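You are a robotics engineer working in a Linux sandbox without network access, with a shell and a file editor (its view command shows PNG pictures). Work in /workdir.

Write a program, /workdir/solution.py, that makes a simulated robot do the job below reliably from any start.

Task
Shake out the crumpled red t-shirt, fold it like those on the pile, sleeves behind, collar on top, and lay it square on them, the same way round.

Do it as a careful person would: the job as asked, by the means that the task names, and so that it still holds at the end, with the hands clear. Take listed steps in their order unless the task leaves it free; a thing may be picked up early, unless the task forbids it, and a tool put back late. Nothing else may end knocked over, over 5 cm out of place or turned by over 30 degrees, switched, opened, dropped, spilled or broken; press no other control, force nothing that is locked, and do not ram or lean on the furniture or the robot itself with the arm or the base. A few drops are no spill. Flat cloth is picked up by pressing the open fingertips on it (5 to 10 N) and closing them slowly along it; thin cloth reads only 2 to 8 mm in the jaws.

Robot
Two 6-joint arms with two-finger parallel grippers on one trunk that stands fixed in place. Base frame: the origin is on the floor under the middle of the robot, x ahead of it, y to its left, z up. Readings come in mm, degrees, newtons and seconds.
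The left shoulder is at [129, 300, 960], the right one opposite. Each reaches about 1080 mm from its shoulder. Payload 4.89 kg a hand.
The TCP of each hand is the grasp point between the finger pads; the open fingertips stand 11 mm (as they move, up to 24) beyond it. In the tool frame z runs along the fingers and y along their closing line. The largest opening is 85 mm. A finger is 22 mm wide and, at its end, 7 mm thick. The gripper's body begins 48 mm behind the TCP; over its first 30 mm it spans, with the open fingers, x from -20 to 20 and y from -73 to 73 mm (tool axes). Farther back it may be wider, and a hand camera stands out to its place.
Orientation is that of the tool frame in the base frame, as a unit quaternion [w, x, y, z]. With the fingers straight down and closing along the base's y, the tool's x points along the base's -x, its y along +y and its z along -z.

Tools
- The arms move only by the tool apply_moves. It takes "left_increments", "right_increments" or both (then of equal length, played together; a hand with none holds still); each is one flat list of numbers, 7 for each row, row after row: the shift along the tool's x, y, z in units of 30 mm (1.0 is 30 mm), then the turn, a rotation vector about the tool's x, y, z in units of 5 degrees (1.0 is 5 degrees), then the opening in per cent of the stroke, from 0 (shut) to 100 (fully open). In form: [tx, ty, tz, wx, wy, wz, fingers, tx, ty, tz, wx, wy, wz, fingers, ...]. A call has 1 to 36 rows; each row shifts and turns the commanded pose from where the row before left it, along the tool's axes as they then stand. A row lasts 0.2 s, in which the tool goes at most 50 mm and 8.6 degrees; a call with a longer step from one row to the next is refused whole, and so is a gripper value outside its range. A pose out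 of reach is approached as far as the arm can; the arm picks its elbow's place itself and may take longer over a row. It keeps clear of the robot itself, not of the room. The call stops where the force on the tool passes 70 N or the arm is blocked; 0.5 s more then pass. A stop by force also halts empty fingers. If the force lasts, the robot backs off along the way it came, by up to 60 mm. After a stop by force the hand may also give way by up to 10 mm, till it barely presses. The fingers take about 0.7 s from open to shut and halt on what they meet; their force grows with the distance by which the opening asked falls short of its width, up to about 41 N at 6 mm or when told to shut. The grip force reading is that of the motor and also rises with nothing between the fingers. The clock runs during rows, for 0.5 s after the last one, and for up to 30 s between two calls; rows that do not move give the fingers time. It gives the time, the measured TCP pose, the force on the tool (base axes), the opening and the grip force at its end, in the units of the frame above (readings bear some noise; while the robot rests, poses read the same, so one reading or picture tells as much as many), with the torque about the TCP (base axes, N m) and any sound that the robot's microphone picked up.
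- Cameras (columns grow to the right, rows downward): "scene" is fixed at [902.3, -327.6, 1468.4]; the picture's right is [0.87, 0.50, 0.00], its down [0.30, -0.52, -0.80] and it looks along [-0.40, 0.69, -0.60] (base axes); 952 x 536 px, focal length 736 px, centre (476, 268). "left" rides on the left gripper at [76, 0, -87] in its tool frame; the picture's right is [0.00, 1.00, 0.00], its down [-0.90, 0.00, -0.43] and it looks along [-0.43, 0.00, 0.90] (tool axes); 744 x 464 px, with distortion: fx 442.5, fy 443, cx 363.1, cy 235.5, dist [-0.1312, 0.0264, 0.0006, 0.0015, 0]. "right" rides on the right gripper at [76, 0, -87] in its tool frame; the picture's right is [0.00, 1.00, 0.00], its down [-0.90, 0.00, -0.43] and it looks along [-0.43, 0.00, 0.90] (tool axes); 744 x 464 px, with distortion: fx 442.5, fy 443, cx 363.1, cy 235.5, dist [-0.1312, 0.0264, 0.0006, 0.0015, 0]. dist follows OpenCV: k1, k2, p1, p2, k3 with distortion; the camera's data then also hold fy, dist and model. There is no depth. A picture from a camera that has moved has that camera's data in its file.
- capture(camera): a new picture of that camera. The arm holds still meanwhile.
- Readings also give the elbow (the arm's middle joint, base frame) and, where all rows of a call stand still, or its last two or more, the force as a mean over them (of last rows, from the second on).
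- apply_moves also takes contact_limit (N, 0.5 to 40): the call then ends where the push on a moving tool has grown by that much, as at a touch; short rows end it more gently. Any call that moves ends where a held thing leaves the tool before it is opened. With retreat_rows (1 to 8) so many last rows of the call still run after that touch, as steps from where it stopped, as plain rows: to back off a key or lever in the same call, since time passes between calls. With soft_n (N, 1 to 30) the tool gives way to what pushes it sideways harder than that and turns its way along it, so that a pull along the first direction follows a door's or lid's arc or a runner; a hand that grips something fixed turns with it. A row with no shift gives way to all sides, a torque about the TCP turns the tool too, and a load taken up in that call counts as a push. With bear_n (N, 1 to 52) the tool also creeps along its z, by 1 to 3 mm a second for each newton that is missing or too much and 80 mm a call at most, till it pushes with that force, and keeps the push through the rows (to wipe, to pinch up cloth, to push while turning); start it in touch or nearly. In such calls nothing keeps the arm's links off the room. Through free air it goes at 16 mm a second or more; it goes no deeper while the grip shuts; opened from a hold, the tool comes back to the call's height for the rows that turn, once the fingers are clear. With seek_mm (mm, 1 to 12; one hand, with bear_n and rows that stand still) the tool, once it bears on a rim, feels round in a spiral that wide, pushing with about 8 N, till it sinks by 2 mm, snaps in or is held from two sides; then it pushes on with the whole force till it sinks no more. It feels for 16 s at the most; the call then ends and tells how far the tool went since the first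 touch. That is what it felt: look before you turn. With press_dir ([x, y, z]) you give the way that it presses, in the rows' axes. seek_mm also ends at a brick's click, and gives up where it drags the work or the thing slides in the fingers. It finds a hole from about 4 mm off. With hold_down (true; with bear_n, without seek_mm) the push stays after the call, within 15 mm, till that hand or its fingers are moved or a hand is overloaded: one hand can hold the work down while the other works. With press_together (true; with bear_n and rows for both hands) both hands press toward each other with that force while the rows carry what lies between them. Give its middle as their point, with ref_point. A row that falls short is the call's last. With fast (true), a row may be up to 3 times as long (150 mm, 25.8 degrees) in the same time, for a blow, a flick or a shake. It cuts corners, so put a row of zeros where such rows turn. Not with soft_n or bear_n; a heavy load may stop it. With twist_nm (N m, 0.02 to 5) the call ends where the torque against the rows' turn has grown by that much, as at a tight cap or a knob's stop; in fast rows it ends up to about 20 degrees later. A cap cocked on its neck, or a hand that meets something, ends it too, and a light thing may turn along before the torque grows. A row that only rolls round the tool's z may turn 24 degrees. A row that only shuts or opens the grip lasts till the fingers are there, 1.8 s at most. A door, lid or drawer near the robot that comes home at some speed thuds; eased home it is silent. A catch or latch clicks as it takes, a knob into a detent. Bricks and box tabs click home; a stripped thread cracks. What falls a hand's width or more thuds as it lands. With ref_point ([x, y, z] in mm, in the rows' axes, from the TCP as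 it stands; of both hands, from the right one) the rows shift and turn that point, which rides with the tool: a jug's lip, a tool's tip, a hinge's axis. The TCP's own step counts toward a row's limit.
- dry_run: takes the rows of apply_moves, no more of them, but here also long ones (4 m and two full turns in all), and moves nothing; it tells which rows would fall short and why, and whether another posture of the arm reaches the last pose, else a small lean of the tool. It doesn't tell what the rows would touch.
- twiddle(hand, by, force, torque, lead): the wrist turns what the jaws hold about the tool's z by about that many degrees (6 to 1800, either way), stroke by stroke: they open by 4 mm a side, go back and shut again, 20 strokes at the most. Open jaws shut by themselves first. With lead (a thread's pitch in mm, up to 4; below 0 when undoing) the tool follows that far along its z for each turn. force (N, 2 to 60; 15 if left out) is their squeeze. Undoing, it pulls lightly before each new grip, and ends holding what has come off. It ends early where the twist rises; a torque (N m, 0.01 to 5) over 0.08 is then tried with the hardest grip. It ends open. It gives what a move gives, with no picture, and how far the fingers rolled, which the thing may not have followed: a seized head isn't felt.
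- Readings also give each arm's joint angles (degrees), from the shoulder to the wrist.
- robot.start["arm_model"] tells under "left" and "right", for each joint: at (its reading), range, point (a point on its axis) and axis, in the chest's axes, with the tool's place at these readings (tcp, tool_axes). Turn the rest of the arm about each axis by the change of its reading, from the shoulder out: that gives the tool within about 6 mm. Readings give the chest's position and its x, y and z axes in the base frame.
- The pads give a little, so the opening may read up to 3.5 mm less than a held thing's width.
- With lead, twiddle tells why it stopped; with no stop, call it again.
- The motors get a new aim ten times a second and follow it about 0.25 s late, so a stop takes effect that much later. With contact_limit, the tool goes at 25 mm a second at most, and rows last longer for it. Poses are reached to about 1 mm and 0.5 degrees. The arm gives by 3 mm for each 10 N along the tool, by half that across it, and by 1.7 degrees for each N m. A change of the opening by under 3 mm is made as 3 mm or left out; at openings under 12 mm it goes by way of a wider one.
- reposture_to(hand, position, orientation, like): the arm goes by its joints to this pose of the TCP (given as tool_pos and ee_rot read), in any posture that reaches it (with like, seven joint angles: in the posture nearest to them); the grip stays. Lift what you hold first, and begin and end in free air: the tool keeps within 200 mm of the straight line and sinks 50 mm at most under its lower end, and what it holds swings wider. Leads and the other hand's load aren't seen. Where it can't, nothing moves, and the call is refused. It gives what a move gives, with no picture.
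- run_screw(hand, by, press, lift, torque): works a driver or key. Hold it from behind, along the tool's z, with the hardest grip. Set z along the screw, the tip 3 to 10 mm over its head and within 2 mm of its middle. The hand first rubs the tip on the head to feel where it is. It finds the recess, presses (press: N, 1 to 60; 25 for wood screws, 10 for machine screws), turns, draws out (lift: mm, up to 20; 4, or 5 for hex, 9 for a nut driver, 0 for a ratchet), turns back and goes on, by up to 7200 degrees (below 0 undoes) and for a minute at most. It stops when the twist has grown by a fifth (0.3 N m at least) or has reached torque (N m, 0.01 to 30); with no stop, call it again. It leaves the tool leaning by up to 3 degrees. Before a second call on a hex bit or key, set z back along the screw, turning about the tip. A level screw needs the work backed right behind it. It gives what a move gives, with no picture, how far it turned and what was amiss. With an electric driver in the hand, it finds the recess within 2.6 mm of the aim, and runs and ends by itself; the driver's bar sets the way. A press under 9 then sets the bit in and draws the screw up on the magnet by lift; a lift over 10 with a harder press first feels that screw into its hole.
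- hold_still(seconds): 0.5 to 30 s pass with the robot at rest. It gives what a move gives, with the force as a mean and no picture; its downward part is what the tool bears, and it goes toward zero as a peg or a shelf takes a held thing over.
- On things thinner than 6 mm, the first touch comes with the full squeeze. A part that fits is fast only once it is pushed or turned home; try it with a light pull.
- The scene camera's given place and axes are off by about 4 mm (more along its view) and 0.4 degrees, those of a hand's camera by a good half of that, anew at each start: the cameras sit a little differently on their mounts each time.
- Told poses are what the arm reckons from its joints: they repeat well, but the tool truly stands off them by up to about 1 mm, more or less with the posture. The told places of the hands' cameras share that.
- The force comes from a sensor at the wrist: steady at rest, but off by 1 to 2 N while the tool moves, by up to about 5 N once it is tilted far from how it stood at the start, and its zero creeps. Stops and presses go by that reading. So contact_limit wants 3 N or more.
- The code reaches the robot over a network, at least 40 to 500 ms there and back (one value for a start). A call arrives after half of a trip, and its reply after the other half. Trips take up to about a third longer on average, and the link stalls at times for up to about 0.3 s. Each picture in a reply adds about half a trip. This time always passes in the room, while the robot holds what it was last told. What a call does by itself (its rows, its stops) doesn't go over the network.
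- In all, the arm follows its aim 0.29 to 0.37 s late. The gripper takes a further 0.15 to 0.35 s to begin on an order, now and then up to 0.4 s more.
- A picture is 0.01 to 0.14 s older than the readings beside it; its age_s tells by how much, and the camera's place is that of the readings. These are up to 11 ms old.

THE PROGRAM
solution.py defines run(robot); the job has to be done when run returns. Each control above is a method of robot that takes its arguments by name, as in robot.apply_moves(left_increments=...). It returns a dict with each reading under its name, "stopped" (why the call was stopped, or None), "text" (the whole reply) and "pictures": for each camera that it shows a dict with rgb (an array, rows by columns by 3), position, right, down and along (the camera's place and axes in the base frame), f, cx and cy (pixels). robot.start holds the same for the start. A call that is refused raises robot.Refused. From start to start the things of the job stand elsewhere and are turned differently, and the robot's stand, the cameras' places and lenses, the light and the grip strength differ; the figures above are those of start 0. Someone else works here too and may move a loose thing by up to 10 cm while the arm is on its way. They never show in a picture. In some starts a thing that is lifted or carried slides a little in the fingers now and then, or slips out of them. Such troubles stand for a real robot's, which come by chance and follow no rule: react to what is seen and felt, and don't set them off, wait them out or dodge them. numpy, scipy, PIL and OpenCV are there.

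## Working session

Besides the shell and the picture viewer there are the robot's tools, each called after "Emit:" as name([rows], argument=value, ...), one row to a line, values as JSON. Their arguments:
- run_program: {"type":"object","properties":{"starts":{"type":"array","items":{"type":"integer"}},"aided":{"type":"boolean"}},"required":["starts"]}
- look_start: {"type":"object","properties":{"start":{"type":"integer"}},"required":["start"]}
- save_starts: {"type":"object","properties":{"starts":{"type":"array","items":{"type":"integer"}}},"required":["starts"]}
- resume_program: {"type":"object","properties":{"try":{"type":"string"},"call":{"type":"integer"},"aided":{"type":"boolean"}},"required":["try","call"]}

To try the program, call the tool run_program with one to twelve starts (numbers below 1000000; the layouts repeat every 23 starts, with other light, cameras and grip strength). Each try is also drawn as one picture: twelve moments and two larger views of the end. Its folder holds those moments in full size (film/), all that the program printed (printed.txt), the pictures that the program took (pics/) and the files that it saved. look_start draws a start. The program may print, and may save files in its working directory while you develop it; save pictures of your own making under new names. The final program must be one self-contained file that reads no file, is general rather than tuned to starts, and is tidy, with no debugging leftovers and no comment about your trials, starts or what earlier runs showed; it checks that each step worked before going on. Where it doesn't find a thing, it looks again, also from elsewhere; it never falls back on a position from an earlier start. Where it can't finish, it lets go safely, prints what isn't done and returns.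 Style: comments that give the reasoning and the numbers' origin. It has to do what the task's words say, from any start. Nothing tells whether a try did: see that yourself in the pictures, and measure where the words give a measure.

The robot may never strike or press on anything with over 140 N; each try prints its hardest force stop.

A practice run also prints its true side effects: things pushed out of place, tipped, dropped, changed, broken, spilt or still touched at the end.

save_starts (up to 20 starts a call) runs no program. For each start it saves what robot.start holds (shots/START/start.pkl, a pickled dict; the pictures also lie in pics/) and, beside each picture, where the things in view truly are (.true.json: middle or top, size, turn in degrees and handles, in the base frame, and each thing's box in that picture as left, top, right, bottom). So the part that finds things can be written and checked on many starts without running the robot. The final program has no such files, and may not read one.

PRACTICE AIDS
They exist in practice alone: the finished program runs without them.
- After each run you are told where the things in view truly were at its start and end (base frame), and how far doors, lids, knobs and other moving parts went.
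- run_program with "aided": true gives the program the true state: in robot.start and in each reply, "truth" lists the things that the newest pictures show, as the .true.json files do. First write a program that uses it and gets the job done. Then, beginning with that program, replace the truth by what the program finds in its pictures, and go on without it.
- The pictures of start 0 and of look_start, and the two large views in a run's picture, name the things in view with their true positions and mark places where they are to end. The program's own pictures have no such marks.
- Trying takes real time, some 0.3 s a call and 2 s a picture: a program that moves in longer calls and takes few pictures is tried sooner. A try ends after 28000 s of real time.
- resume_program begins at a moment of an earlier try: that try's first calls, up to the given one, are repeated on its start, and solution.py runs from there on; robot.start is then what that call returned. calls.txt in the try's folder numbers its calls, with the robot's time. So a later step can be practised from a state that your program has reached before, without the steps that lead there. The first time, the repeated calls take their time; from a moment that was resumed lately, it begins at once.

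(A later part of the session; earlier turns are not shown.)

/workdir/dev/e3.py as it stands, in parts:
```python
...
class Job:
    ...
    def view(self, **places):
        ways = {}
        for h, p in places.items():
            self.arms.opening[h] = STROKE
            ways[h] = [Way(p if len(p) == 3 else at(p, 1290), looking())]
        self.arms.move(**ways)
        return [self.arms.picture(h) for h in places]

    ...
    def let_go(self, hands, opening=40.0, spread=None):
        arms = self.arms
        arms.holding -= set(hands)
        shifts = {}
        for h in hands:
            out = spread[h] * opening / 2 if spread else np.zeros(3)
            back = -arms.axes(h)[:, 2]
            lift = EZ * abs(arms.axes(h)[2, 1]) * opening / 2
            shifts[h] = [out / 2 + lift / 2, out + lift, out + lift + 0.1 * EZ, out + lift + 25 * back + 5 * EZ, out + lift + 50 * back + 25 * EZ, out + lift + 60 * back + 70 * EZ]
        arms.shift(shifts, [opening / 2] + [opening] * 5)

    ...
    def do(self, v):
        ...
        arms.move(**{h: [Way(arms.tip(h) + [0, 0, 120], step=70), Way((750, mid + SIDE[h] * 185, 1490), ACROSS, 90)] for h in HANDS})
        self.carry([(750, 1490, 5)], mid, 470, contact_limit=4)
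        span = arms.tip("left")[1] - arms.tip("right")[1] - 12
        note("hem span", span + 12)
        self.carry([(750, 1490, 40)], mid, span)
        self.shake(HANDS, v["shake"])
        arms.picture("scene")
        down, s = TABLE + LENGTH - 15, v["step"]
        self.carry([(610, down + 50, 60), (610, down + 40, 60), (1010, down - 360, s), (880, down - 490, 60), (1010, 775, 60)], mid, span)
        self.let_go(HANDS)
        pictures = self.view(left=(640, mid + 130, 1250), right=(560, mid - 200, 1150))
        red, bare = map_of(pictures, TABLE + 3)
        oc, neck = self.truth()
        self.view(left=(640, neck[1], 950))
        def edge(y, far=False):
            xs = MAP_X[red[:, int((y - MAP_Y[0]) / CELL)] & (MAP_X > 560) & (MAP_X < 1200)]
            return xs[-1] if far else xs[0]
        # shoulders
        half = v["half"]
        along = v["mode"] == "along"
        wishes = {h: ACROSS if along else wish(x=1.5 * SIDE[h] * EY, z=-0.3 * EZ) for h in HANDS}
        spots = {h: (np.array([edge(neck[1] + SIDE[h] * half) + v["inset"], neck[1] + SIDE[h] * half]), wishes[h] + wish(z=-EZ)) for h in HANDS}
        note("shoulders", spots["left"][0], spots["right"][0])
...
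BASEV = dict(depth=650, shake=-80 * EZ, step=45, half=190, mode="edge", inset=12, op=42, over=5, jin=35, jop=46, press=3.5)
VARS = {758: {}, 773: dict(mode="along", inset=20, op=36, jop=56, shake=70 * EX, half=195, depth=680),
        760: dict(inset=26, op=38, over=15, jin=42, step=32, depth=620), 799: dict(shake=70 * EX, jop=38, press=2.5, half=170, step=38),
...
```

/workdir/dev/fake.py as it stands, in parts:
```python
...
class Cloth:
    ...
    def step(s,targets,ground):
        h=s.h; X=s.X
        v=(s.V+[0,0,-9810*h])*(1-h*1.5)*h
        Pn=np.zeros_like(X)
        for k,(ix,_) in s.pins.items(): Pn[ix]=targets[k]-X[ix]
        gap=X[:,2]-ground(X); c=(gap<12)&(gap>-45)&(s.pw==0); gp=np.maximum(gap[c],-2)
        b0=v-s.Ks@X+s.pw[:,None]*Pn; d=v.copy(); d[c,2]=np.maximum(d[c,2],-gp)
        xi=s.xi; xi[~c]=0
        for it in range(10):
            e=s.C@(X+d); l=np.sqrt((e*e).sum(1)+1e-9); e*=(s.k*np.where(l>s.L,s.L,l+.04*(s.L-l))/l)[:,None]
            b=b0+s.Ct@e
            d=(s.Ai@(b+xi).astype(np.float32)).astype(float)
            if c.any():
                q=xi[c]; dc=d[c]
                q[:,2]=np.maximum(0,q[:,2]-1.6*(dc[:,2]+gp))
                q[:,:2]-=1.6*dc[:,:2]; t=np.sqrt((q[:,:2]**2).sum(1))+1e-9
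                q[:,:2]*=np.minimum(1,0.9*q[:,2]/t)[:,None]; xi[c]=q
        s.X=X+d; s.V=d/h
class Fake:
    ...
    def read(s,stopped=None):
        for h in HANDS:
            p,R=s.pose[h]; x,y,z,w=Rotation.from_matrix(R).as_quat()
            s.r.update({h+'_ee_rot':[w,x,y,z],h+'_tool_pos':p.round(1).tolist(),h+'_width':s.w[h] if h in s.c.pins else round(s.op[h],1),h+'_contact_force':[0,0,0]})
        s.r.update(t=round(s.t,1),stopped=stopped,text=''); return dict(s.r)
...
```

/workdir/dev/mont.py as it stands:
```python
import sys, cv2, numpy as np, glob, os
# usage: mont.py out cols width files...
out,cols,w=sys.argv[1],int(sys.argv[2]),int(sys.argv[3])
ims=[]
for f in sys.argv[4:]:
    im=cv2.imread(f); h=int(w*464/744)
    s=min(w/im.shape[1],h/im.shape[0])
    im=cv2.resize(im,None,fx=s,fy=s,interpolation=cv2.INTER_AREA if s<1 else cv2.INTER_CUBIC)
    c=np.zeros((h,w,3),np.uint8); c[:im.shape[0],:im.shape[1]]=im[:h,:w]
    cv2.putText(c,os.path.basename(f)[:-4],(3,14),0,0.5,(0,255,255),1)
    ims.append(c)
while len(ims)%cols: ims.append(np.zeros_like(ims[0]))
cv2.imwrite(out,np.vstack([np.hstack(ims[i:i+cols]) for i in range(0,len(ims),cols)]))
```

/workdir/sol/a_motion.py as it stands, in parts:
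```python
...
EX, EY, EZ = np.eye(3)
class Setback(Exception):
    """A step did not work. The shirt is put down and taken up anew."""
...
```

View /workdir/out/a.png

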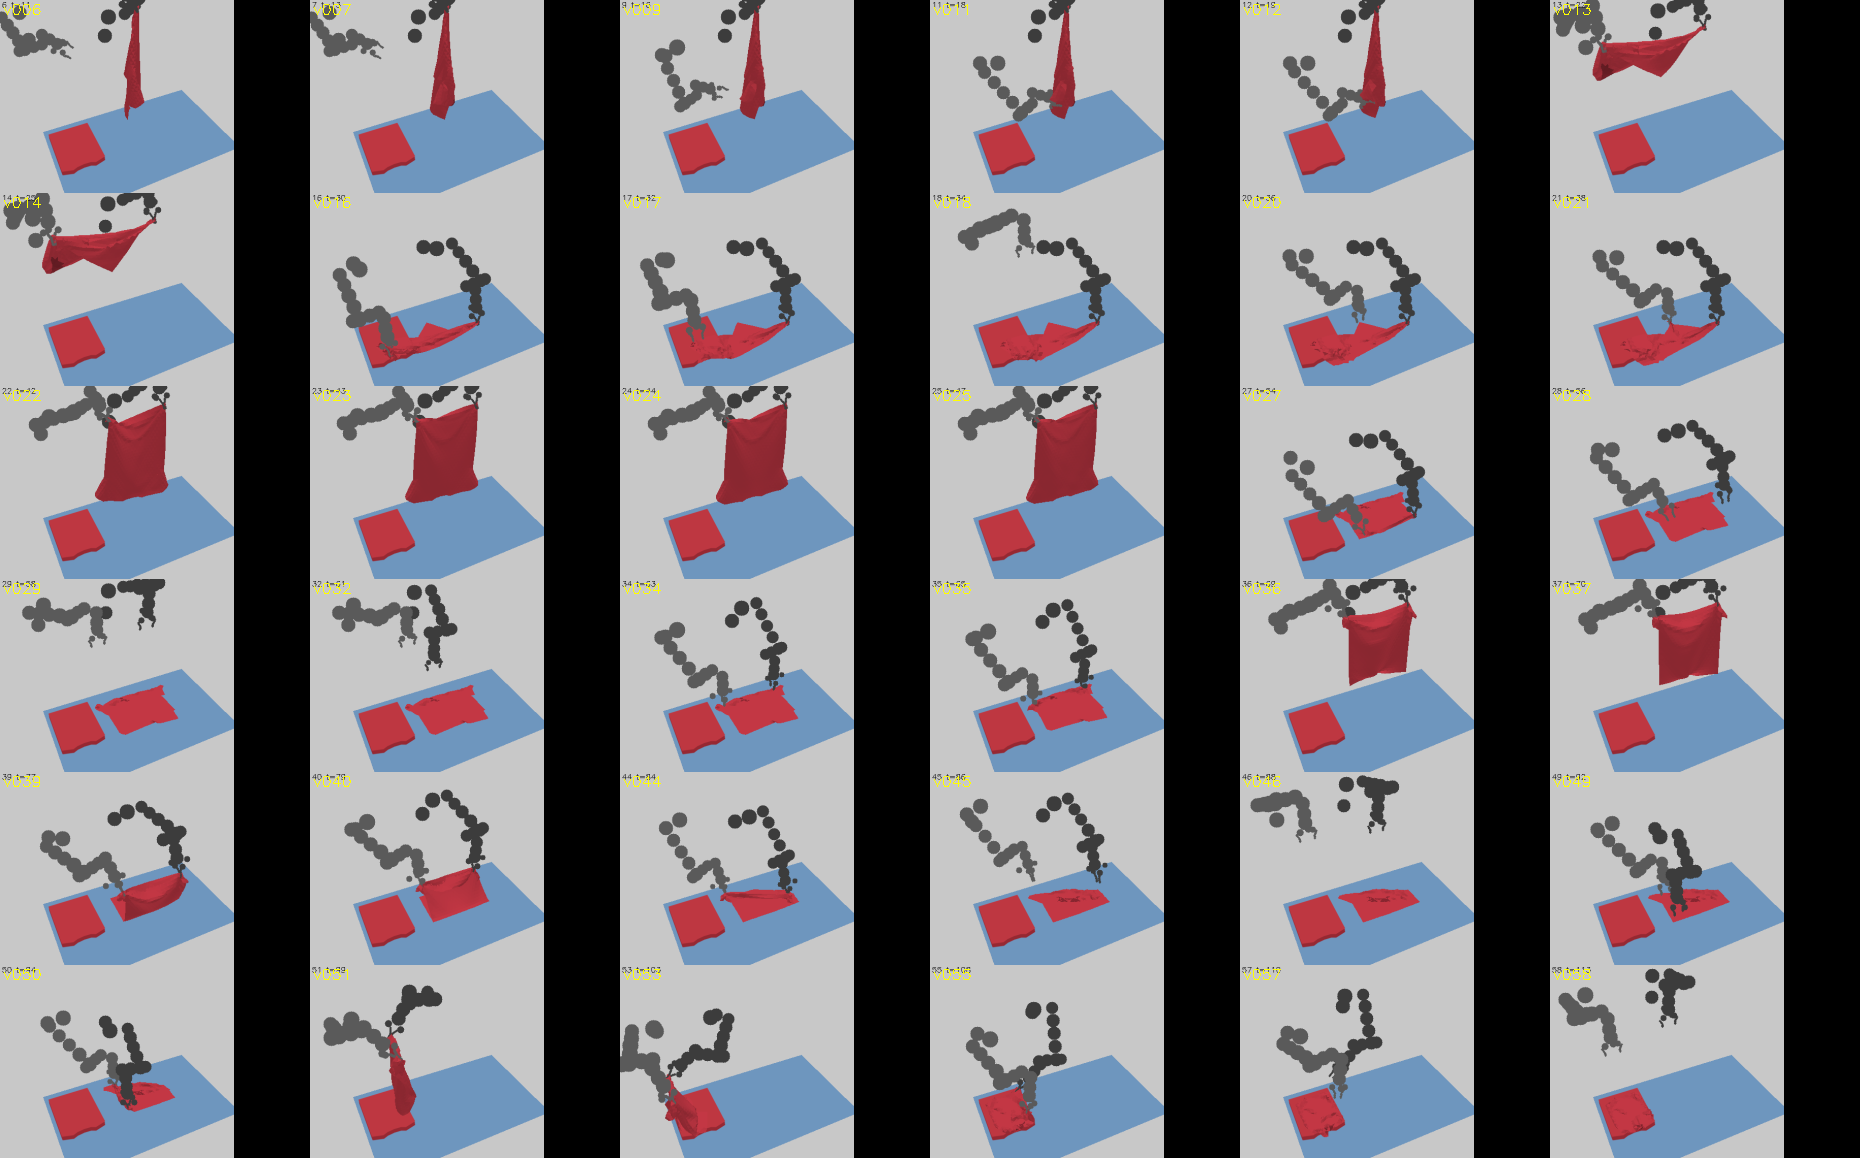

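```bash
cd /workdir && python3 - <<'EOF'
s=open('dev/e3.py').read()
s=s.replace("out + lift + 25 * back + 5 * EZ, out + lift + 50 * back + 25 * EZ, out + lift + 60 * back + 70 * EZ]","out + lift + 25 * back + 5 * EZ, out + lift + 60 * back + 20 * EZ]").replace("[opening] * 5)","[opening] * 4)")
open('dev/e3.py','w').write(s)
s=open('dev/fake.py').read()
s=s.replace("q[:,:2]-=1.6*dc[:,:2]","q[:,:2]-=2.0*dc[:,:2]").replace("0.9*q[:,2]/t","2.5*q[:,2]/t")
open('dev/fake.py','w').write(s)
EOF
cat sol/a_motion.py sol/b_vision.py dev/log.py dev/e3.py > solution.py; export OPENBLAS_NUM_THREADS=1; (python3 dev/fake.py 5 7 3 > out/l1.txt 2>&1 & python3 dev/fake.py 8 20 1 > out/l2.txt 2>&1; wait); cat out/l1.txt out/l2.txt; grep -B1 -E "FAULT|Error|Setback" out/f{5,7,3,8,20,1}/log.txt | cut -c1-200
```

```text
  WARN call 30 right low [664. 440. 750.] j=[ 40.  86.  23.  40.  33. -33.] slack=17 gap=148
  WARN call 34 left reach [ 820.  395. 1490.] j=[11. 37.  0. 39.  9. 10.] slack=-17 gap=276
  WARN call 34 right reach [ 820.   17. 1490.] j=[22. 46.  0. 60. -4. 18.] slack=-8 gap=276
  WARN call 46 left reach [ 830.  385. 1472.] j=[10. 38.  0. 39.  8. 10.] slack=-9 gap=257
  WARN call 46 right reach [ 830.   27. 1472.] j=[23. 47.  0. 60. -5. 18.] slack=-5 gap=257
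  WARN call 59 right low [727.  16. 749.] j=[25. 56. 98. 50. -5.  5.] slack=282 gap=33
  WARN call 62 left reach [ 845. -373. 1083.] j=[-36.  82.   0.  70.   8. -62.] slack=-13 gap=52
  WARN call 64 left reach [ 845. -402. 1008.] j=[-36.  87.   0.  69.  14. -70.] slack=-26 gap=52
start 5: t=129 real=51 x [-159.   71.] y [-146.  153.] neck [-8. 15. 12.]
  WARN call 27 right reach [1010.  126.  775.] j=[21. 96.  0. 50.  7. 24.] slack=-5 gap=276
  WARN call 28 right reach [1010.  126.  779.] j=[21. 96.  0. 50.  7. 24.] slack=-5 gap=276
  WARN call 34 right tip [694. -93. 768.] j=[ 16.  43.  84.  -0.   0. -71.] slack=212 gap=239
  WARN call 35 right tip [694. -93. 748.] j=[ 16.  45.  85.  -0.   0. -71.] slack=214 gap=239
start 7: t=66 real=25 x [-152.  192.] y [157. 576.] neck [-71. 235. -27.]
Traceback (most recent call last):
  File "/workdir/dev/fake.py", line 210, in <module>
    t=time.time(); out=f'{ROOT}/out/f{i}'; f=Fake(int(i),out,**opts); os.chdir(out); G={}; exec(compile(src,'solution.py','exec'),G); G['run'](f)
                                             ~~~~^^^^^^^^^^^^^^^^^^^
  File "/workdir/dev/fake.py", line 71, in __init__
    s.pile=np.array(th['folded red t-shirt',True]['centre'],float); sh=[t for k,t in th.items() if k[0]=='red t-shirt'][0]
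                    ~~^^^^^^^^^^^^^^^^^^^^^^^^^^^
KeyError: ('folded red t-shirt', True)
start 8: t=114 real=44 x [-175.  178.] y [-147.  171.] neck [169.   7.  12.]
Traceback (most recent call last):
  File "/workdir/dev/fake.py", line 210, in <module>
    t=time.time(); out=f'{ROOT}/out/f{i}'; f=Fake(int(i),out,**opts); os.chdir(out); G={}; exec(compile(src,'solution.py','exec'),G); G['run'](f)
                                             ~~~~^^^^^^^^^^^^^^^^^^^
  File "/workdir/dev/fake.py", line 71, in __init__
    s.pile=np.array(th['folded red t-shirt',True]['centre'],float); sh=[t for k,t in th.items() if k[0]=='red t-shirt'][0]
                    ~~^^^^^^^^^^^^^^^^^^^^^^^^^^^
KeyError: ('folded red t-shirt', True)
out/f5/log.txt-[62 t=119.2 r=46 n=10] go L [830,-410,1037] 8 [0,0,0] R [912,-435,1052] 12 [0,0,0] 
out/f5/log.txt:   FAULT 46.9
--
out/f7/log.txt-[27 t=53.4 r=22 n=33] carry L [1002,493,798] 4 [0,0,0] R [994,117,790] 4 [0,0,0] 
out/f7/log.txt:   FAULT 6.1
--
out/f7/log.txt-  File "solution.py", line 262, in check_hold
out/f7/log.txt:    raise Setback("the cloth slipped out of the " + " and ".join(sorted(lost)) + " hand")
out/f7/log.txt:Setback: the cloth slipped out of the right handgrep: out/f3/log.txt: No such file or directory
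grep: out/f20/log.txt: No such file or directory
grep: out/f1/log.txt: No such file or directory
```

```bash
cd /workdir && python3 - <<'EOF'
s=open('dev/e3.py').read()
s=s.replace("shake=70 * EX","shake=-70 * EX").replace("(1010, 775, 60)]","(970, 780, 60)]").replace("(880, down - 490, 60)","(870, down - 500, 60)")
open('dev/e3.py','w').write(s)
s=open('dev/fake.py').read()
s=s.replace("s.pile=np.array(th['folded red t-shirt',True]['centre'],float)","s.pile=np.array(th.get(('folded red t-shirt',True),{'centre':[851,-333 if i in(14,15,17,20) else -233,769]})['centre'],float)")
open('dev/fake.py','w').write(s)
EOF
cat sol/a_motion.py sol/b_vision.py dev/log.py dev/e3.py > solution.py; export OPENBLAS_NUM_THREADS=1; (python3 dev/fake.py 3 > out/l1.txt 2>&1 & python3 dev/fake.py 20 > out/l2.txt 2>&1; wait); cat out/l1.txt out/l2.txt; grep -B1 -E "FAULT|Error|Setback" out/f{3,20}/log.txt | cut -c1-200
```

```text
  WARN call 34 right tip [ 688. -101.  768.] j=[16. 42. 86.  0. -0. 19.] slack=221 gap=302
  WARN call 35 right tip [ 688. -101.  748.] j=[16. 44. 87.  0. -0. 19.] slack=223 gap=302
start 3: t=65 real=24 x [-108.  165.] y [175. 633.] neck [ 62. 332. -27.]
  WARN call 53 left reach [ 719. -477. 1027.] j=[-45.  86.   0.  70.   8. -72.] slack=-4 gap=103
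start 20: t=114 real=43 x [-175.  149.] y [-127.  188.] neck [49. 40. 12.]
out/f3/log.txt-  File "solution.py", line 262, in check_hold
out/f3/log.txt:    raise Setback("the cloth slipped out of the " + " and ".join(sorted(lost)) + " hand")
out/f3/log.txt:Setback: the cloth slipped out of the right hand
--
out/f20/log.txt-[53 t=103.1 r=37 n=13] go L [706,-459,1035] 4 [0,0,0] R [932,-484,1050] 12 [0,0,0] 
out/f20/log.txt:   FAULT 4.6
```

```bash
cd /workdir && python3 - <<'EOF'
s=open('dev/e3.py').read()
s=s.replace("        self.view(left=(640, neck[1], 950))\n","        if abs(neck[1] - mid) > 70 or neck[0] > 800: raise Setback('neck')\n        self.view(left=(640, neck[1], 950))\n")
open('dev/e3.py','w').write(s)
EOF
cat sol/a_motion.py sol/b_vision.py dev/log.py dev/e3.py > solution.py; python3 -c "import ast;ast.parse(open('solution.py').read())"
```

```text
(no output)
```

Emit:
run_program(starts=[0,1,3,7,8,20], aided=true)

```text
start 0: the program ran to its end; ended at 125 s after 51 calls; force stops 0; side effects: none; picture: runs/009_start0/film.png
truly, at the start (base frame, mm): red t-shirt middle [758.0, 295.0, 774.0], its own corners (two of the hem, then the upper outer ends) [[867.0, 195.0, 742.0], [879.0, 365.0, 742.0], [770.0, 276.0, 777.0], [700.0, 189.0, 789.0]], the middle of its top edge [769.0, 349.0, 802.0], 15% lying open; folded red t-shirt middle [851.0, -233.0, 769.0], turned -89.0 degrees; folded red t-shirt middle [857.0, -228.0, 749.0], turned -91.0 degrees
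truly, at the end (base frame, mm): red t-shirt middle [914.0, 360.0, 754.0], its own corners (two of the hem, then the upper outer ends) [[957.0, 573.0, 748.0], [825.0, 414.0, 742.0], [753.0, 90.0, 745.0], [951.0, 487.0, 745.0]], the middle of its top edge [875.0, 166.0, 742.0], 32% lying open

start 1: the program ran to its end; ended at 130 s after 61 calls; force stops 0; side effects: none; picture: runs/009_start1/film.png
truly, at the start (base frame, mm): red t-shirt middle [773.0, 256.0, 774.0], its own corners (two of the hem, then the upper outer ends) [[853.0, 131.0, 742.0], [909.0, 291.0, 742.0], [780.0, 234.0, 777.0], [690.0, 169.0, 790.0]], the middle of its top edge [799.0, 305.0, 802.0], 15% lying open
truly, at the end (base frame, mm): red t-shirt middle [789.0, -229.0, 800.0], its own corners (two of the hem, then the upper outer ends) [[928.0, -253.0, 781.0], [872.0, -257.0, 788.0], [816.0, -142.0, 793.0], [729.0, -194.0, 780.0]], the middle of its top edge [915.0, -302.0, 800.0], 25% lying open; folded red t-shirt middle [851.0, -232.0, 769.0], turned -89.0 degrees; folded red t-shirt middle [857.0, -228.0, 749.0], turned -91.0 degrees

start 3: the program ran to its end; ended at 143 s after 61 calls; force stops 0; side effects: none; picture: runs/009_start3/film.png
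truly, at the start (base frame, mm): red t-shirt middle [760.0, 278.0, 774.0], its own corners (two of the hem, then the upper outer ends) [[894.0, 215.0, 742.0], [856.0, 380.0, 742.0], [777.0, 263.0, 777.0], [736.0, 160.0, 790.0]], the middle of its top edge [755.0, 333.0, 802.0], 15% lying open
truly, at the end (base frame, mm): red t-shirt middle [798.0, -236.0, 806.0], its own corners (two of the hem, then the upper outer ends) [[942.0, -231.0, 781.0], [949.0, -226.0, 787.0], [908.0, -272.0, 803.0], [788.0, -174.0, 780.0]], the middle of its top edge [846.0, -292.0, 822.0], 22% lying open; folded red t-shirt middle [851.0, -233.0, 769.0], turned -89.0 degrees; folded red t-shirt middle [857.0, -228.0, 749.0], turned -91.0 degrees

start 7: the program ran to its end; ended at 87 s after 38 calls; force stops 0; side effects: work shirt is still touched; picture: runs/009_start7/film.png
truly, at the start (base frame, mm): red t-shirt middle [799.0, 338.0, 774.0], its own corners (two of the hem, then the upper outer ends) [[861.0, 204.0, 742.0], [939.0, 355.0, 742.0], [803.0, 316.0, 777.0], [705.0, 264.0, 789.0]], the middle of its top edge [831.0, 384.0, 802.0], 15% lying open; folded red t-shirt middle [851.0, -133.0, 769.0], turned -89.0 degrees; folded red t-shirt middle [857.0, -128.0, 749.0], turned -91.0 degrees
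truly, at the end (base frame, mm): red t-shirt middle [864.0, 335.0, 752.0], its own corners (two of the hem, then the upper outer ends) [[984.0, 518.0, 764.0], [942.0, 108.0, 760.0], [760.0, 89.0, 741.0], [811.0, 460.0, 741.0]], the middle of its top edge [631.0, 351.0, 742.0], 43% lying open

start 8: the program ran to its end; ended at 66 s after 25 calls; force stops 0; side effects: work shirt is still touched; picture: runs/009_start8/film.png
truly, at the start (base frame, mm): red t-shirt middle [789.0, 181.0, 774.0], its own corners (two of the hem, then the upper outer ends) [[841.0, 43.0, 742.0], [930.0, 188.0, 742.0], [791.0, 159.0, 777.0], [690.0, 114.0, 790.0]], the middle of its top edge [824.0, 224.0, 802.0], 15% lying open; folded red t-shirt middle [851.0, -333.0, 769.0], turned -89.0 degrees
truly, at the end (base frame, mm): red t-shirt middle [730.0, 342.0, 1058.0], its own corners (two of the hem, then the upper outer ends) [[765.0, 339.0, 1498.0], [681.0, 300.0, 1087.0], [646.0, 402.0, 741.0], [772.0, 297.0, 952.0]], the middle of its top edge [705.0, 356.0, 792.0], 7% lying open

start 20: the program ran to its end; ended at 94 s after 36 calls; force stops 0; side effects: none; picture: runs/009_start20/film.png
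truly, at the start (base frame, mm): red t-shirt middle [743.0, 140.0, 774.0], its own corners (two of the hem, then the upper outer ends) [[845.0, 33.0, 742.0], [870.0, 201.0, 742.0], [754.0, 120.0, 777.0], [678.0, 39.0, 789.0]], the middle of its top edge [759.0, 193.0, 802.0], 15% lying open
truly, at the end (base frame, mm): red t-shirt middle [875.0, 167.0, 754.0], its own corners (two of the hem, then the upper outer ends) [[935.0, 353.0, 769.0], [966.0, -23.0, 775.0], [816.0, -25.0, 743.0], [831.0, 368.0, 741.0]], the middle of its top edge [639.0, 189.0, 742.0], 40% lying open
```

```bash
cd /workdir; cut -c1-230 runs/009_start1/log.txt; ls runs/009_start1/pics/*.png | xargs -n1 basename | tr '\n' ' '; python3 dev/mont.py out/a.png 4 470 $(ls runs/009_start1/pics/*.png | tail -n +6)
```

```text
{'depth': 680, 'shake': array([-70.,  -0.,  -0.]), 'step': 45, 'half': 195, 'mode': 'along', 'inset': 20, 'op': 36, 'over': 5, 'jin': 35, 'jop': 56, 'press': 3.5}
[1 t=2.4 r=2 n=3] survey/view L [650,301,1315] 85.2 [0,0,-0] R [629,-199,1315] 85.2 [-0,-0,0] 
  2 pic left [[853,131,742],[909,291,742],[780,234,777],[690,169,790]] [799,305,802] 0.15 843.0 [[773,85,756],[917,297,750],[811,399,758],[671,253,750]]
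  3 pic right [[853,131,742],[909,291,742],[780,234,777],[690,169,790]] [799,305,802] 0.15 843.0 [[773,85,756],[917,297,750],[811,399,758],[671,253,750]]
room 590.0 1288.0 788.0 [844,-234] [660,-372] [1010,-96]
[4 t=5.8 r=15 n=6] pinch L [836,133,792] 42.0 [-0,0,0] R [629,-199,1315] 85.2 [-0,-0,0] 
   pinch left [837,133,768] z [0,-0,-100] x [-100,9,-0]
[5 t=13.1 r=84 n=5] pinch L [837,133,768] 6.0 [0,0,3] R [629,-199,1315] 85.2 [-0,-0,0] 
[6 t=18.5 r=143 n=18] hang L [767,226,1629] 4.4 [0,-0,-2] R [452,-95,1258] 85.2 [0,1,-2] 
[7 t=21.3 r=165 n=8] hang/shake L [768,226,1628] 4.4 [0,-0,-2] R [453,-95,1258] 85.2 [0,1,-1] 
  8 pic right [[801,218,1632],[820,156,1205],[830,269,850],[822,158,1070]] [804,190,924] 0.06 1642.0 [[727,151,989],[856,174,1084],[825,294,857],[697,263,872]]
[9 t=23.8 r=184 n=7] take_low L [768,226,1628] 4.4 [1,-0,-2] R [620,72,940] 85.2 [0,1,-1] 
  10 pic right [[802,219,1632],[822,155,1204],[835,269,850],[825,157,1069]] [807,191,924] 0.06 1641.0 [[729,149,989],[859,175,1084],[830,294,857],[699,264,872]]
[11 t=25.6 r=202 n=4] take_low L [768,226,1629] 4.4 [0,-0,-2] R [790,221,940] 85.2 [-0,1,-1] 
[12 t=32.5 r=255 n=2] take_low L [768,226,1629] 4.4 [0,-0,-2] R [790,221,940] 4.8 [-0,1,-1] 
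[13 t=36.2 r=298 n=14] spread/carry L [724,379,1469] 5.2 [2,-6,-1] R [725,-284,1468] 5.2 [-1,6,-3] 
[14 t=38.5 r=321 n=8] spread/shake L [723,380,1468] 5.2 [1,-6,-1] R [725,-284,1468] 5.2 [-0,5,-3] 
  15 pic scene [[756,380,1449],[729,168,1096],[767,-307,1206],[778,-110,1330]] [714,-286,1459] 0.13 1521.0 [[688,-301,1426],[792,-303,1187],[756,380,1449],[711,383,1433]]
[16 t=43.8 r=379 n=21] spread/carry L [1011,378,835] 5.2 [1,-6,0] R [1012,-284,834] 5.2 [-1,5,-1] 
[17 t=46.8 r=411 n=5] spread/let_go L [1011,380,834] 4.4 [0,-1,-1] R [991,-282,909] 49.6 [-0,-0,-1] 
[18 t=48.6 r=429 n=5] spread/view L [1011,381,833] 4.4 [0,-0,-1] R [620,20,1254] 85.2 [0,-0,-0] 
  19 pic right [[1036,381,805],[716,178,742],[831,-303,789],[946,-79,762]] [1071,-269,742] 0.55 828.0 [[807,-293,788],[1144,-244,743],[1035,382,828],[705,172,742]]
B [707,166] 98.4775387478844 [716,178,742] dist 379.2915567438102
[20 t=50.6 r=450 n=5] pinch L [1011,380,834] 4.4 [0,-1,-1] R [730,162,792] 42.4 [-0,-0,0] 
   pinch right [731,163,768] z [0,0,-100] x [-100,7,-0]
[21 t=53.7 r=479 n=5] pinch L [1011,380,834] 4.4 [0,-1,-0] R [731,162,768] 2.0 [0,-0,1] 
[22 t=57.4 r=516 n=14]  L [734,440,1510] 4.8 [1,-2,-2] R [727,69,1498] 2.0 [-1,3,-3] 
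[23 t=59.4 r=536 n=10] carry L [734,461,1509] 5.2 [1,-5,-1] R [728,48,1498] 2.0 [-0,5,-4] stopped in row 7 (right hand): the force on the tool changed by as much as was asked; the commanded pose now lies on the row's line, as far 
hem span 412.3345415206081
[24 t=60.5 r=545 n=1] carry L [734,455,1509] 5.2 [1,-3,-0] R [727,53,1498] 2.0 [-1,4,-3] 
[25 t=62.9 r=566 n=8] shake L [734,454,1509] 5.2 [0,-4,-1] R [725,53,1500] 2.0 [-1,4,-3] 
  26 pic scene [[767,457,1489],[730,67,1471],[757,33,953],[782,440,976]] [770,229,847] 0.12 1513.0 [[779,-1,955],[825,0,948],[788,446,975],[731,469,962]]
[27 t=69.7 r=624 n=28] carry L [967,466,806] 5.2 [0,-4,0] R [958,58,804] 2.0 [-1,4,-1] 
[28 t=72.5 r=650 n=5] let_go L [958,465,883] 40.0 [1,0,-1] R [920,57,865] 40.0 [-0,0,-2] 
[29 t=74.7 r=656 n=6] view L [638,387,1272] 85.2 [-0,-0,-0] R [561,57,1173] 84.8 [-0,-0,0] 
  30 pic left [[947,479,762],[951,76,772],[823,46,741],[826,430,744]] [652,245,742] 0.4 806.0 [[689,108,750],[1016,58,749],[1010,468,745],[759,438,746]]
  31 pic right [[947,479,762],[951,76,772],[823,46,741],[826,430,744]] [652,245,742] 0.4 806.0 [[689,108,750],[1016,58,749],[1010,468,745],[759,438,746]]
[32 t=76.6 r=660 n=3] view L [639,247,971] 85.2 [0,0,-0] R [561,57,1173] 84.8 [0,-0,-0] 
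  33 pic left [[947,479,762],[951,76,772],[823,46,741],[826,430,744]] [652,245,742] 0.4 806.0 [[689,108,750],[1016,58,749],[1010,468,745],[759,438,746]]
shoulders [780,440] [818,50]
[34 t=78.8 r=667 n=5] pinch L [781,442,789] 36.0 [-0,0,-0] R [822,50,792] 36.0 [0,-0,0] 
   pinch left [780,440,768] z [0,0,-100] x [-100,-3,-0]
   pinch right [818,50,768] z [0,0,-100] x [-100,-3,-0]
[35 t=81.5 r=741 n=5] pinch L [782,424,766] 2.4 [-0,0,3] R [823,69,771] 5.2 [0,-1,8] 
[36 t=85.4 r=812 n=14] carry L [743,435,1487] 2.4 [1,-1,-1] R [737,73,1480] 4.4 [-0,1,-3] 
[37 t=86.9 r=829 n=4] shake L [745,436,1485] 2.4 [1,0,-2] R [739,74,1478] 4.4 [1,1,-3] 
  38 pic scene [[819,386,908],[898,103,1033],[768,65,1449],[781,499,1397]] [691,261,1313] 0.19 1500.0 [[773,30,1434],[894,61,1054],[808,509,1380],[755,490,1330]]
[39 t=92.5 r=900 n=22] carry L [1005,434,1040] 2.4 [0,-0,-1] R [999,70,1034] 4.0 [-0,0,-2] 
[40 t=94.5 r=924 n=6] carry L [800,437,927] 2.4 [0,0,-0] R [799,75,929] 4.0 [0,-0,-1] 
  41 pic left [[765,396,742],[894,94,742],[792,74,882],[792,472,808]] [802,261,746] 0.33 922.0 [[1008,7,769],[1000,427,760],[803,497,789],[777,65,894]]
  42 pic right [[765,396,742],[894,94,742],[792,74,881],[791,470,808]] [802,261,746] 0.33 921.0 [[1007,7,770],[1000,427,760],[802,495,788],[777,65,894]]
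  43 pic scene [[765,396,742],[894,94,742],[792,74,882],[787,465,808]] [802,261,746] 0.33 921.0 [[1007,7,770],[1000,427,759],[794,490,787],[777,65,894]]
[44 t=97.7 r=984 n=8]  L [765,426,783] 2.4 [0,0,-0] R [897,66,787] 4.0 [1,-0,2] 
[45 t=100.4 r=1021 n=5] let_go L [744,444,859] 36.4 [1,0,-1] R [876,47,861] 36.0 [0,-0,-0] 
[46 t=103.3 r=1025 n=6] view L [659,307,1221] 85.2 [0,0,0] R [640,-174,1271] 84.8 [0,-0,0] 
  47 pic left [[765,396,741],[888,95,742],[903,43,774],[788,455,752]] [799,261,747] 0.34 816.0 [[1000,8,772],[1001,427,758],[783,475,741],[786,67,751]]
  48 pic right [[765,396,741],[888,95,742],[903,43,774],[788,455,752]] [799,261,747] 0.34 816.0 [[1000,8,772],[1001,427,758],[783,475,741],[786,67,751]]
packet 736.0 770.0 1028.0
[49 t=107.7 r=1035 n=15] pinch L [996,117,788] 56.4 [0,0,-1] R [795,117,786] 56.0 [0,0,-1] 
   pinch right [805,118,768] z [64,7,-77] x [-76,-8,-64]
   pinch left [1004,118,768] z [33,7,-94] x [92,20,34]
[50 t=111.9 r=1102 n=5] pinch L [996,117,770] 4.8 [-1,1,3] R [795,117,769] 2.0 [0,-0,-1] 
[51 t=117.0 r=1158 n=21] go L [706,-125,1289] 4.4 [3,0,-2] R [905,-150,1287] 2.0 [-1,0,-1] 
  52 pic scene [[902,-103,998],[879,-131,1133],[817,-89,1245],[729,-216,782]] [913,-188,1097] 0.12 1305.0 [[643,-222,881],[921,-210,1023],[946,-141,1196],[720,-76,1047]]
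[53 t=121.0 r=1204 n=10] go L [712,-357,1041] 4.4 [0,0,-1] R [914,-382,1051] 2.0 [-0,-0,-0] 
  54 pic scene [[906,-282,816],[872,-372,888],[817,-325,974],[729,-194,780]] [915,-414,849] 0.18 1049.0 [[942,-428,924],[945,-309,814],[687,-164,787],[660,-384,808]]
[55 t=124.4 r=1245 n=12] go L [716,-99,820] 4.4 [1,-0,-0] R [916,-112,830] 2.0 [-1,-0,-1] 
  56 pic scene [[928,-253,781],[873,-254,792],[815,-141,793],[729,-194,780]] [915,-302,799] 0.24 849.0 [[994,-311,791],[958,-126,825],[695,-115,806],[659,-360,788]]
[57 t=126.4 r=1267 n=5] let_go L [711,-52,889] 30.4 [1,0,-1] R [904,-96,910] 30.0 [-0,-0,-1] 
[58 t=129.7 r=1271 n=12] view L [619,188,1222] 85.2 [-0,1,-1] R [698,-233,1173] 85.2 [-0,-0,1] 
  59 pic left [[928,-253,781],[872,-257,788],[816,-142,793],[729,-194,780]] [915,-302,800] 0.25 848.0 [[994,-314,790],[962,-109,783],[706,-110,816],[659,-361,787]]
  60 pic right [[928,-253,781],[872,-257,788],[816,-142,793],[729,-194,780]] [915,-302,800] 0.25 848.0 [[994,-314,790],[962,-109,783],[706,-110,816],[659,-361,787]]
  61 pic scene [[928,-253,781],[872,-257,788],[816,-142,793],[729,-194,780]] [915,-302,800] 0.25 848.0 [[994,-314,790],[962,-109,783],[706,-110,816],[659,-361,787]]
000_left.png 000_right.png 000_scene.png 002_left.png 003_right.png 011_right.png 014_right.png 021_scene.png 026_right.png 036_scene.png 042_left.png 043_right.png 045_left.png 052_scene.png 056_left.png 057_right.png 058_scene.png 063_left.png 064_right.png 070_scene.png 072_scene.png 074_scene.png 077_left.png 078_right.png 079_scene.png 
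```

View /workdir/out/a.png

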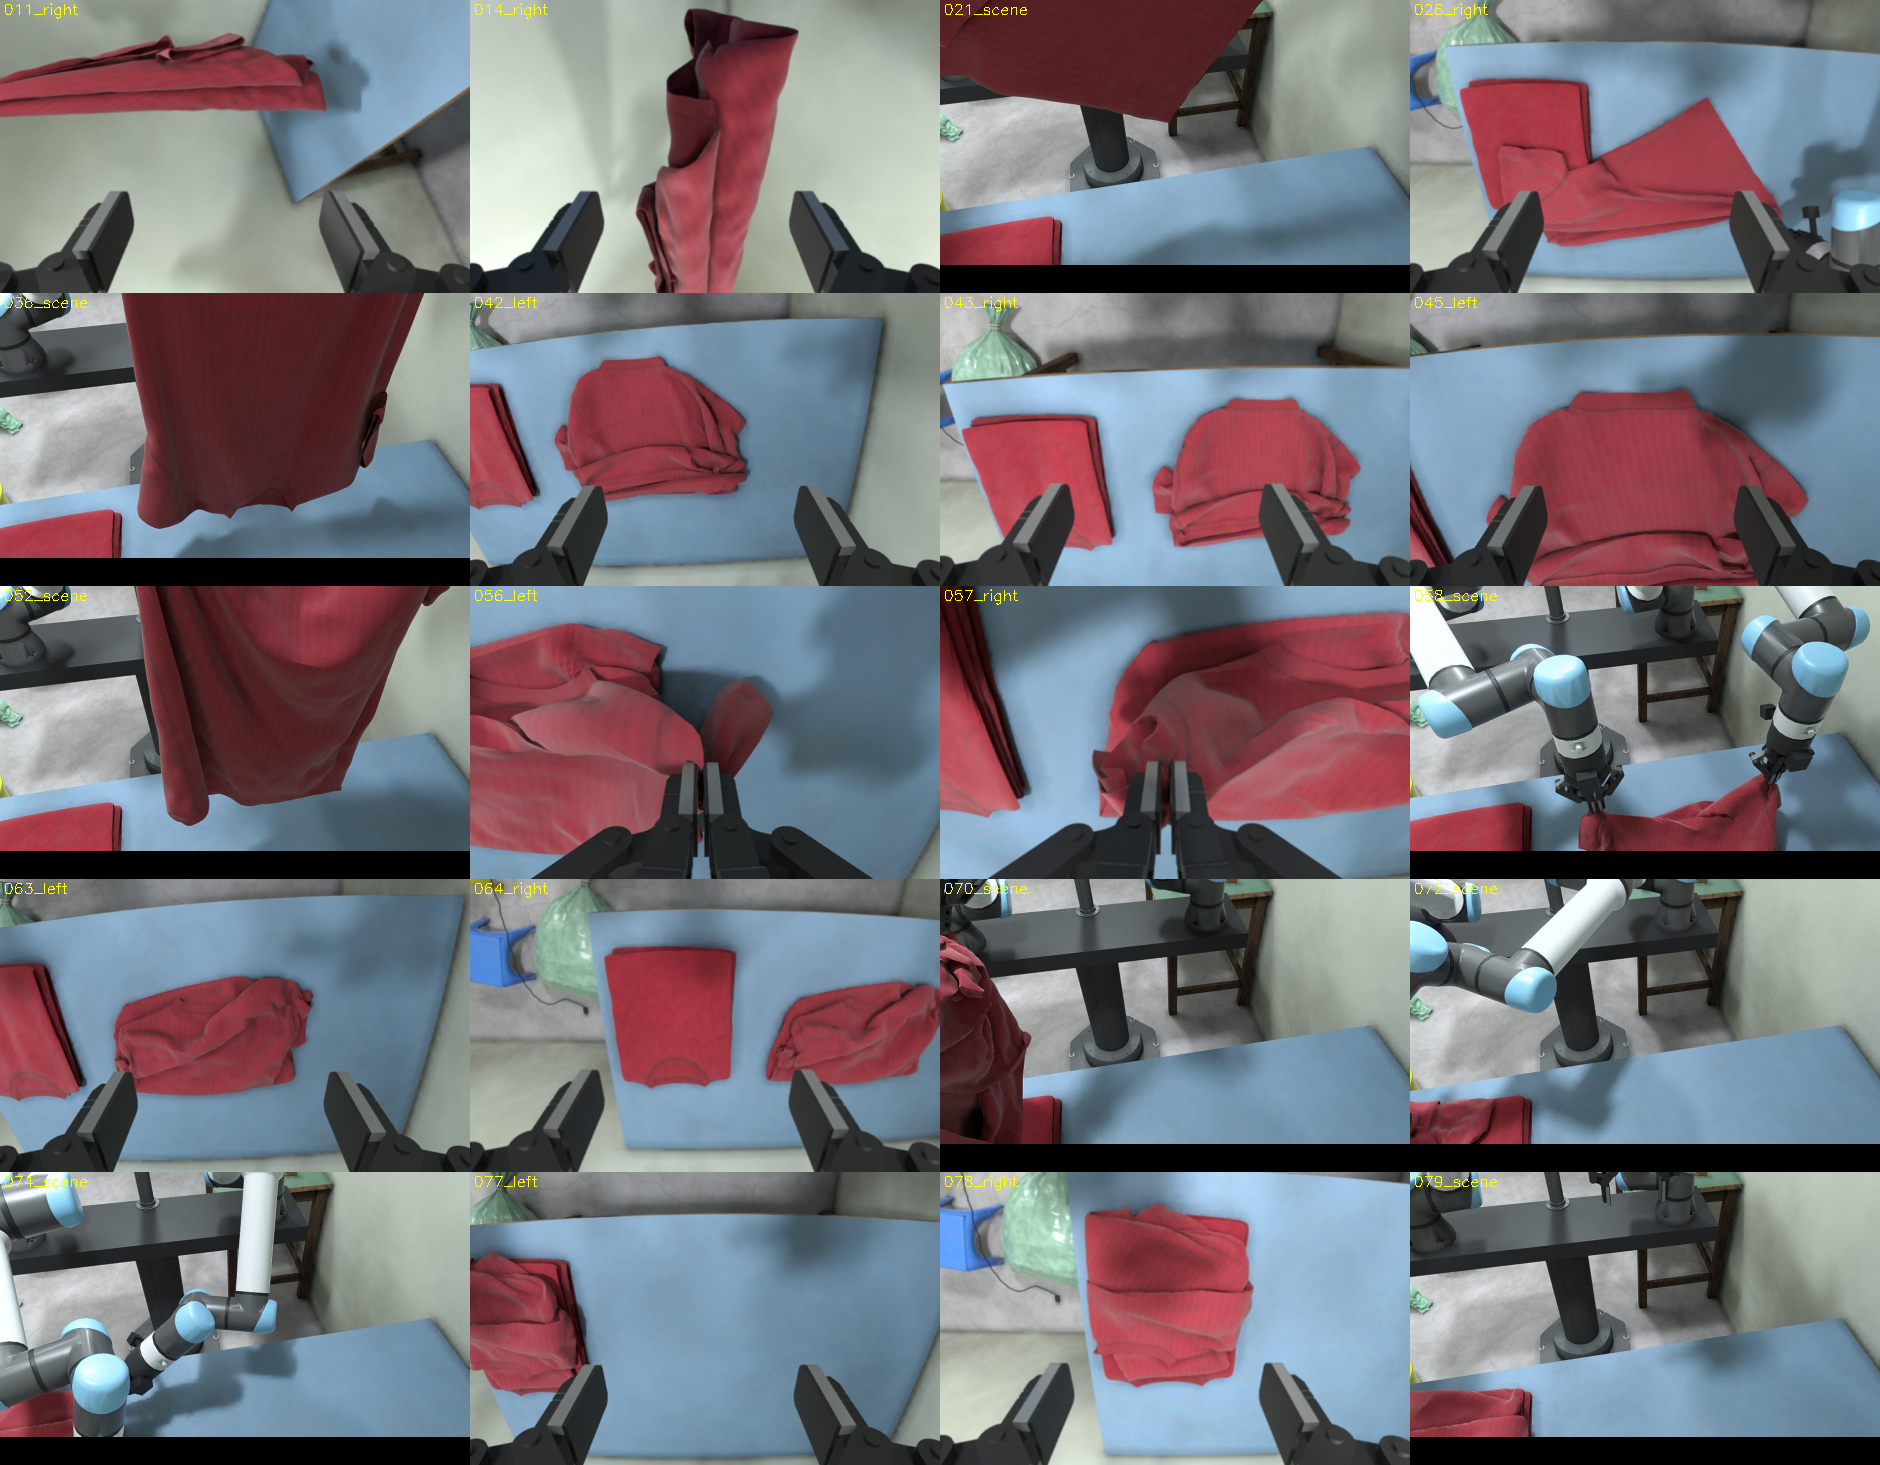

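```bash
cd /workdir; for s in 0 3 7 8 20; do echo == $s; grep -E "depth|^B |hem span|shoulders|packet|FAULT|Setback|Error|take_low.*n=2|n=2\] take|stopped|n=5\] pinch" runs/009_start$s/log.txt | grep -v "42\.[0-9] " | cut -c1-170; ls runs/009_start$s/pics/*.png | xargs -n1 basename | tail -n +6| tr '\n' ' ' | sed 's/.png//g'; echo; done
```

```text
== 0
{'depth': 650, 'shake': array([ -0.,  -0., -80.]), 'step': 45, 'half': 190, 'mode': 'edge', 'inset': 12, 'op': 42, 'over': 5, 'jin': 35, 'jop': 46, 'press': 3.5}
[5 t=9.4 r=48 n=5] pinch L [852,194,768] 4.3 [0,1,4] R [630,-200,1314] 85.2 [0,0,0] 
[12 t=30.0 r=237 n=2] take_low L [768,226,1628] 4.1 [-1,2,-1] R [790,221,970] 6.0 [2,1,0] 
B [755,124] 94.09831444834781 [760,129,742] dist 368.56255627054276
[20 t=49.9 r=466 n=5] pinch L [1011,381,833] 4.3 [-0,1,0] R [774,125,792] 41.5 [0,0,-0] 
[21 t=58.2 r=556 n=5] pinch L [1011,381,833] 4.3 [0,1,0] R [774,125,769] 1.7 [0,-0,1] 
[23 t=64.9 r=620 n=10] carry L [734,474,1509] 4.3 [-0,-4,-1] R [727,42,1498] 1.7 [2,6,-2] stopped in row 9 (right hand): the force on the tool changed by as much as was a
hem span 431.5269759539688
shoulders [940,493] [650,113]
[35 t=95.1 r=930 n=5] pinch L [942,495,767] 1.7 [1,0,4] R [654,108,768] 4.3 [0,-0,4] 
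IndexError: index 0 is out of bounds for axis 0 with size 0
010_right 013_right 020_scene 026_right 035_scene 040_left 042_right 044_left 052_scene 056_left 057_right 058_scene 063_left 064_right 065_scene 066_left 067_right 
== 3
{'depth': 620, 'shake': array([ -0.,  -0., -80.]), 'step': 32, 'half': 190, 'mode': 'edge', 'inset': 26, 'op': 38, 'over': 15, 'jin': 42, 'jop': 46, 'press': 3.5}
[5 t=12.8 r=84 n=5] pinch L [880,210,768] 5.6 [-0,0,3] R [630,-200,1314] 85.2 [0,-0,0] 
[12 t=32.9 r=268 n=2] take_low L [768,226,1628] 4.8 [-0,0,-2] R [790,221,1000] 6.0 [0,0,1] 
B [754,95] 111.46787917063014 [757,94,742] dist 390.00816443807713
[21 t=54.1 r=487 n=5] pinch L [1011,382,834] 3.6 [0,-1,-0] R [777,92,768] 2.4 [0,-0,2] 
[23 t=60.1 r=549 n=10] carry L [734,471,1510] 4.0 [1,-4,-1] R [727,43,1498] 2.4 [-0,3,-1] stopped in row 8 (left hand): the force on the tool changed by as much as was as
hem span 427.8943346301921
shoulders [770,417] [822,37]
[35 t=90.4 r=841 n=5] pinch L [772,423,768] 4.0 [1,1,4] R [823,38,769] 6.0 [1,-1,4] 
packet 686.0 706.0 992.0
[50 t=124.4 r=1195 n=5] pinch L [968,166,770] 4.8 [-1,1,6] R [740,161,770] 3.2 [0,-1,0] 
011_right 013_right 020_scene 025_right 035_scene 041_left 042_right 044_left 052_scene 056_left 057_right 058_scene 063_left 064_right 069_scene 071_scene 073_scene 076_left 077_right 078_scene 
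== 7
{'depth': 650, 'shake': array([-70.,  -0.,  -0.]), 'step': 38, 'half': 170, 'mode': 'edge', 'inset': 12, 'op': 42, 'over': 5, 'jin': 35, 'jop': 38, 'press': 2.5}
[5 t=8.2 r=43 n=5] pinch L [845,207,769] 4.4 [1,0,3] R [630,-200,1314] 85.1 [0,0,-0] 
[12 t=27.9 r=212 n=2] take_low L [768,227,1628] 4.4 [-1,0,-1] R [791,220,970] 5.5 [-6,1,-1] 
B [881,33] 73.43790748579804 [880,41,755] dist 373.888780053484
[21 t=50.3 r=511 n=5] pinch L [1011,380,834] 4.4 [0,-0,1] R [894,43,770] 2.3 [-1,1,1] 
[23 t=56.6 r=592 n=10] carry L [734,517,1510] 4.8 [-1,-3,1] R [726,98,1496] 2.3 [-5,4,-2] stopped in row 8 (right hand): the force on the tool changed by as much as was a
hem span 417.8123601779908
shoulders [586,524] [680,184]
[35 t=85.6 r=853 n=5] pinch L [587,528,766] 0.0 [0,1,0] R [678,180,768] 4.4 [1,-0,1] 
    raise Setback("the cloth slipped out of the " + " and ".join(sorted(lost)) + " hand")
<run_path>.Setback: the cloth slipped out of the left hand
010_right 012_right 019_scene 025_right 034_scene 040_left 041_right 043_left 048_scene 049_left 050_right 
== 8
{'depth': 700, 'shake': array([ -0.,  -0., -80.]), 'step': 45, 'half': 205, 'mode': 'along', 'inset': 18, 'op': 30, 'over': 0, 'jin': 28, 'jop': 46, 'press': 3.5}
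[5 t=8.6 r=45 n=5] pinch L [826,48,768] 4.9 [-0,0,5] R [630,-199,1314] 85.3 [0,-0,0] 
[12 t=29.6 r=241 n=2] take_low L [768,226,1628] 4.3 [1,-1,-0] R [790,221,920] 4.9 [-4,3,2] 
B [752,128] 94.76949035706035 [755,135,742] dist 367.87548120499673
[21 t=61.5 r=581 n=5] pinch L [1011,380,833] 4.3 [0,-1,1] R [772,128,768] 1.1 [-0,1,1] 
    raise Setback("the cloth slipped out of the " + " and ".join(sorted(lost)) + " hand")
<run_path>.Setback: the cloth slipped out of the right hand
010_right 013_right 020_scene 025_right 031_scene 032_left 033_right 
== 20
{'depth': 650, 'shake': array([ -0.,  -0., -80.]), 'step': 32, 'half': 205, 'mode': 'edge', 'inset': 16, 'op': 42, 'over': 10, 'jin': 35, 'jop': 60, 'press': 4.5}
[5 t=8.5 r=46 n=5] pinch L [829,32,768] 4.7 [-0,-0,4] R [630,-199,1315] 85.3 [0,0,-0] 
[12 t=33.1 r=301 n=2] take_low L [768,226,1628] 4.3 [2,-2,3] R [790,221,970] 39.6 [0,-0,1] 
B [793,94] 97.2475900315894 [804,104,742] dist 365.2276503817388
[21 t=67.9 r=736 n=5] pinch L [1011,380,833] 4.3 [1,-0,1] R [810,103,769] 5.0 [0,-1,0] 
[23 t=73.3 r=820 n=10] carry L [734,361,1510] 4.7 [1,-6,2] R [729,-42,1502] 3.2 [0,5,-0] stopped in row 6 (right hand): the force on the tool changed by as much as was as
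hem span 401.56008500474144
IndexError: index 0 is out of bounds for axis 0 with size 0
010_right 013_right 020_scene 026_right 036_scene 042_left 043_right 045_left 046_scene 047_left 048_right 
```

```bash
cd /workdir; R=runs/009_start; python3 dev/mont.py out/a.png 4 480 ${R}0/pics/{026_right,035_scene,040_left,044_left}.png ${R}3/pics/{025_right,035_scene,041_left,044_left}.png ${R}7/pics/{025_right,034_scene,040_left,043_left}.png ${R}20/pics/{026_right,036_scene,042_left,045_left}.png ${R}8/pics/{025_right,020_scene}.png ${R}3/pics/{052_scene,063_left}.png
```

```text
(no output)
```

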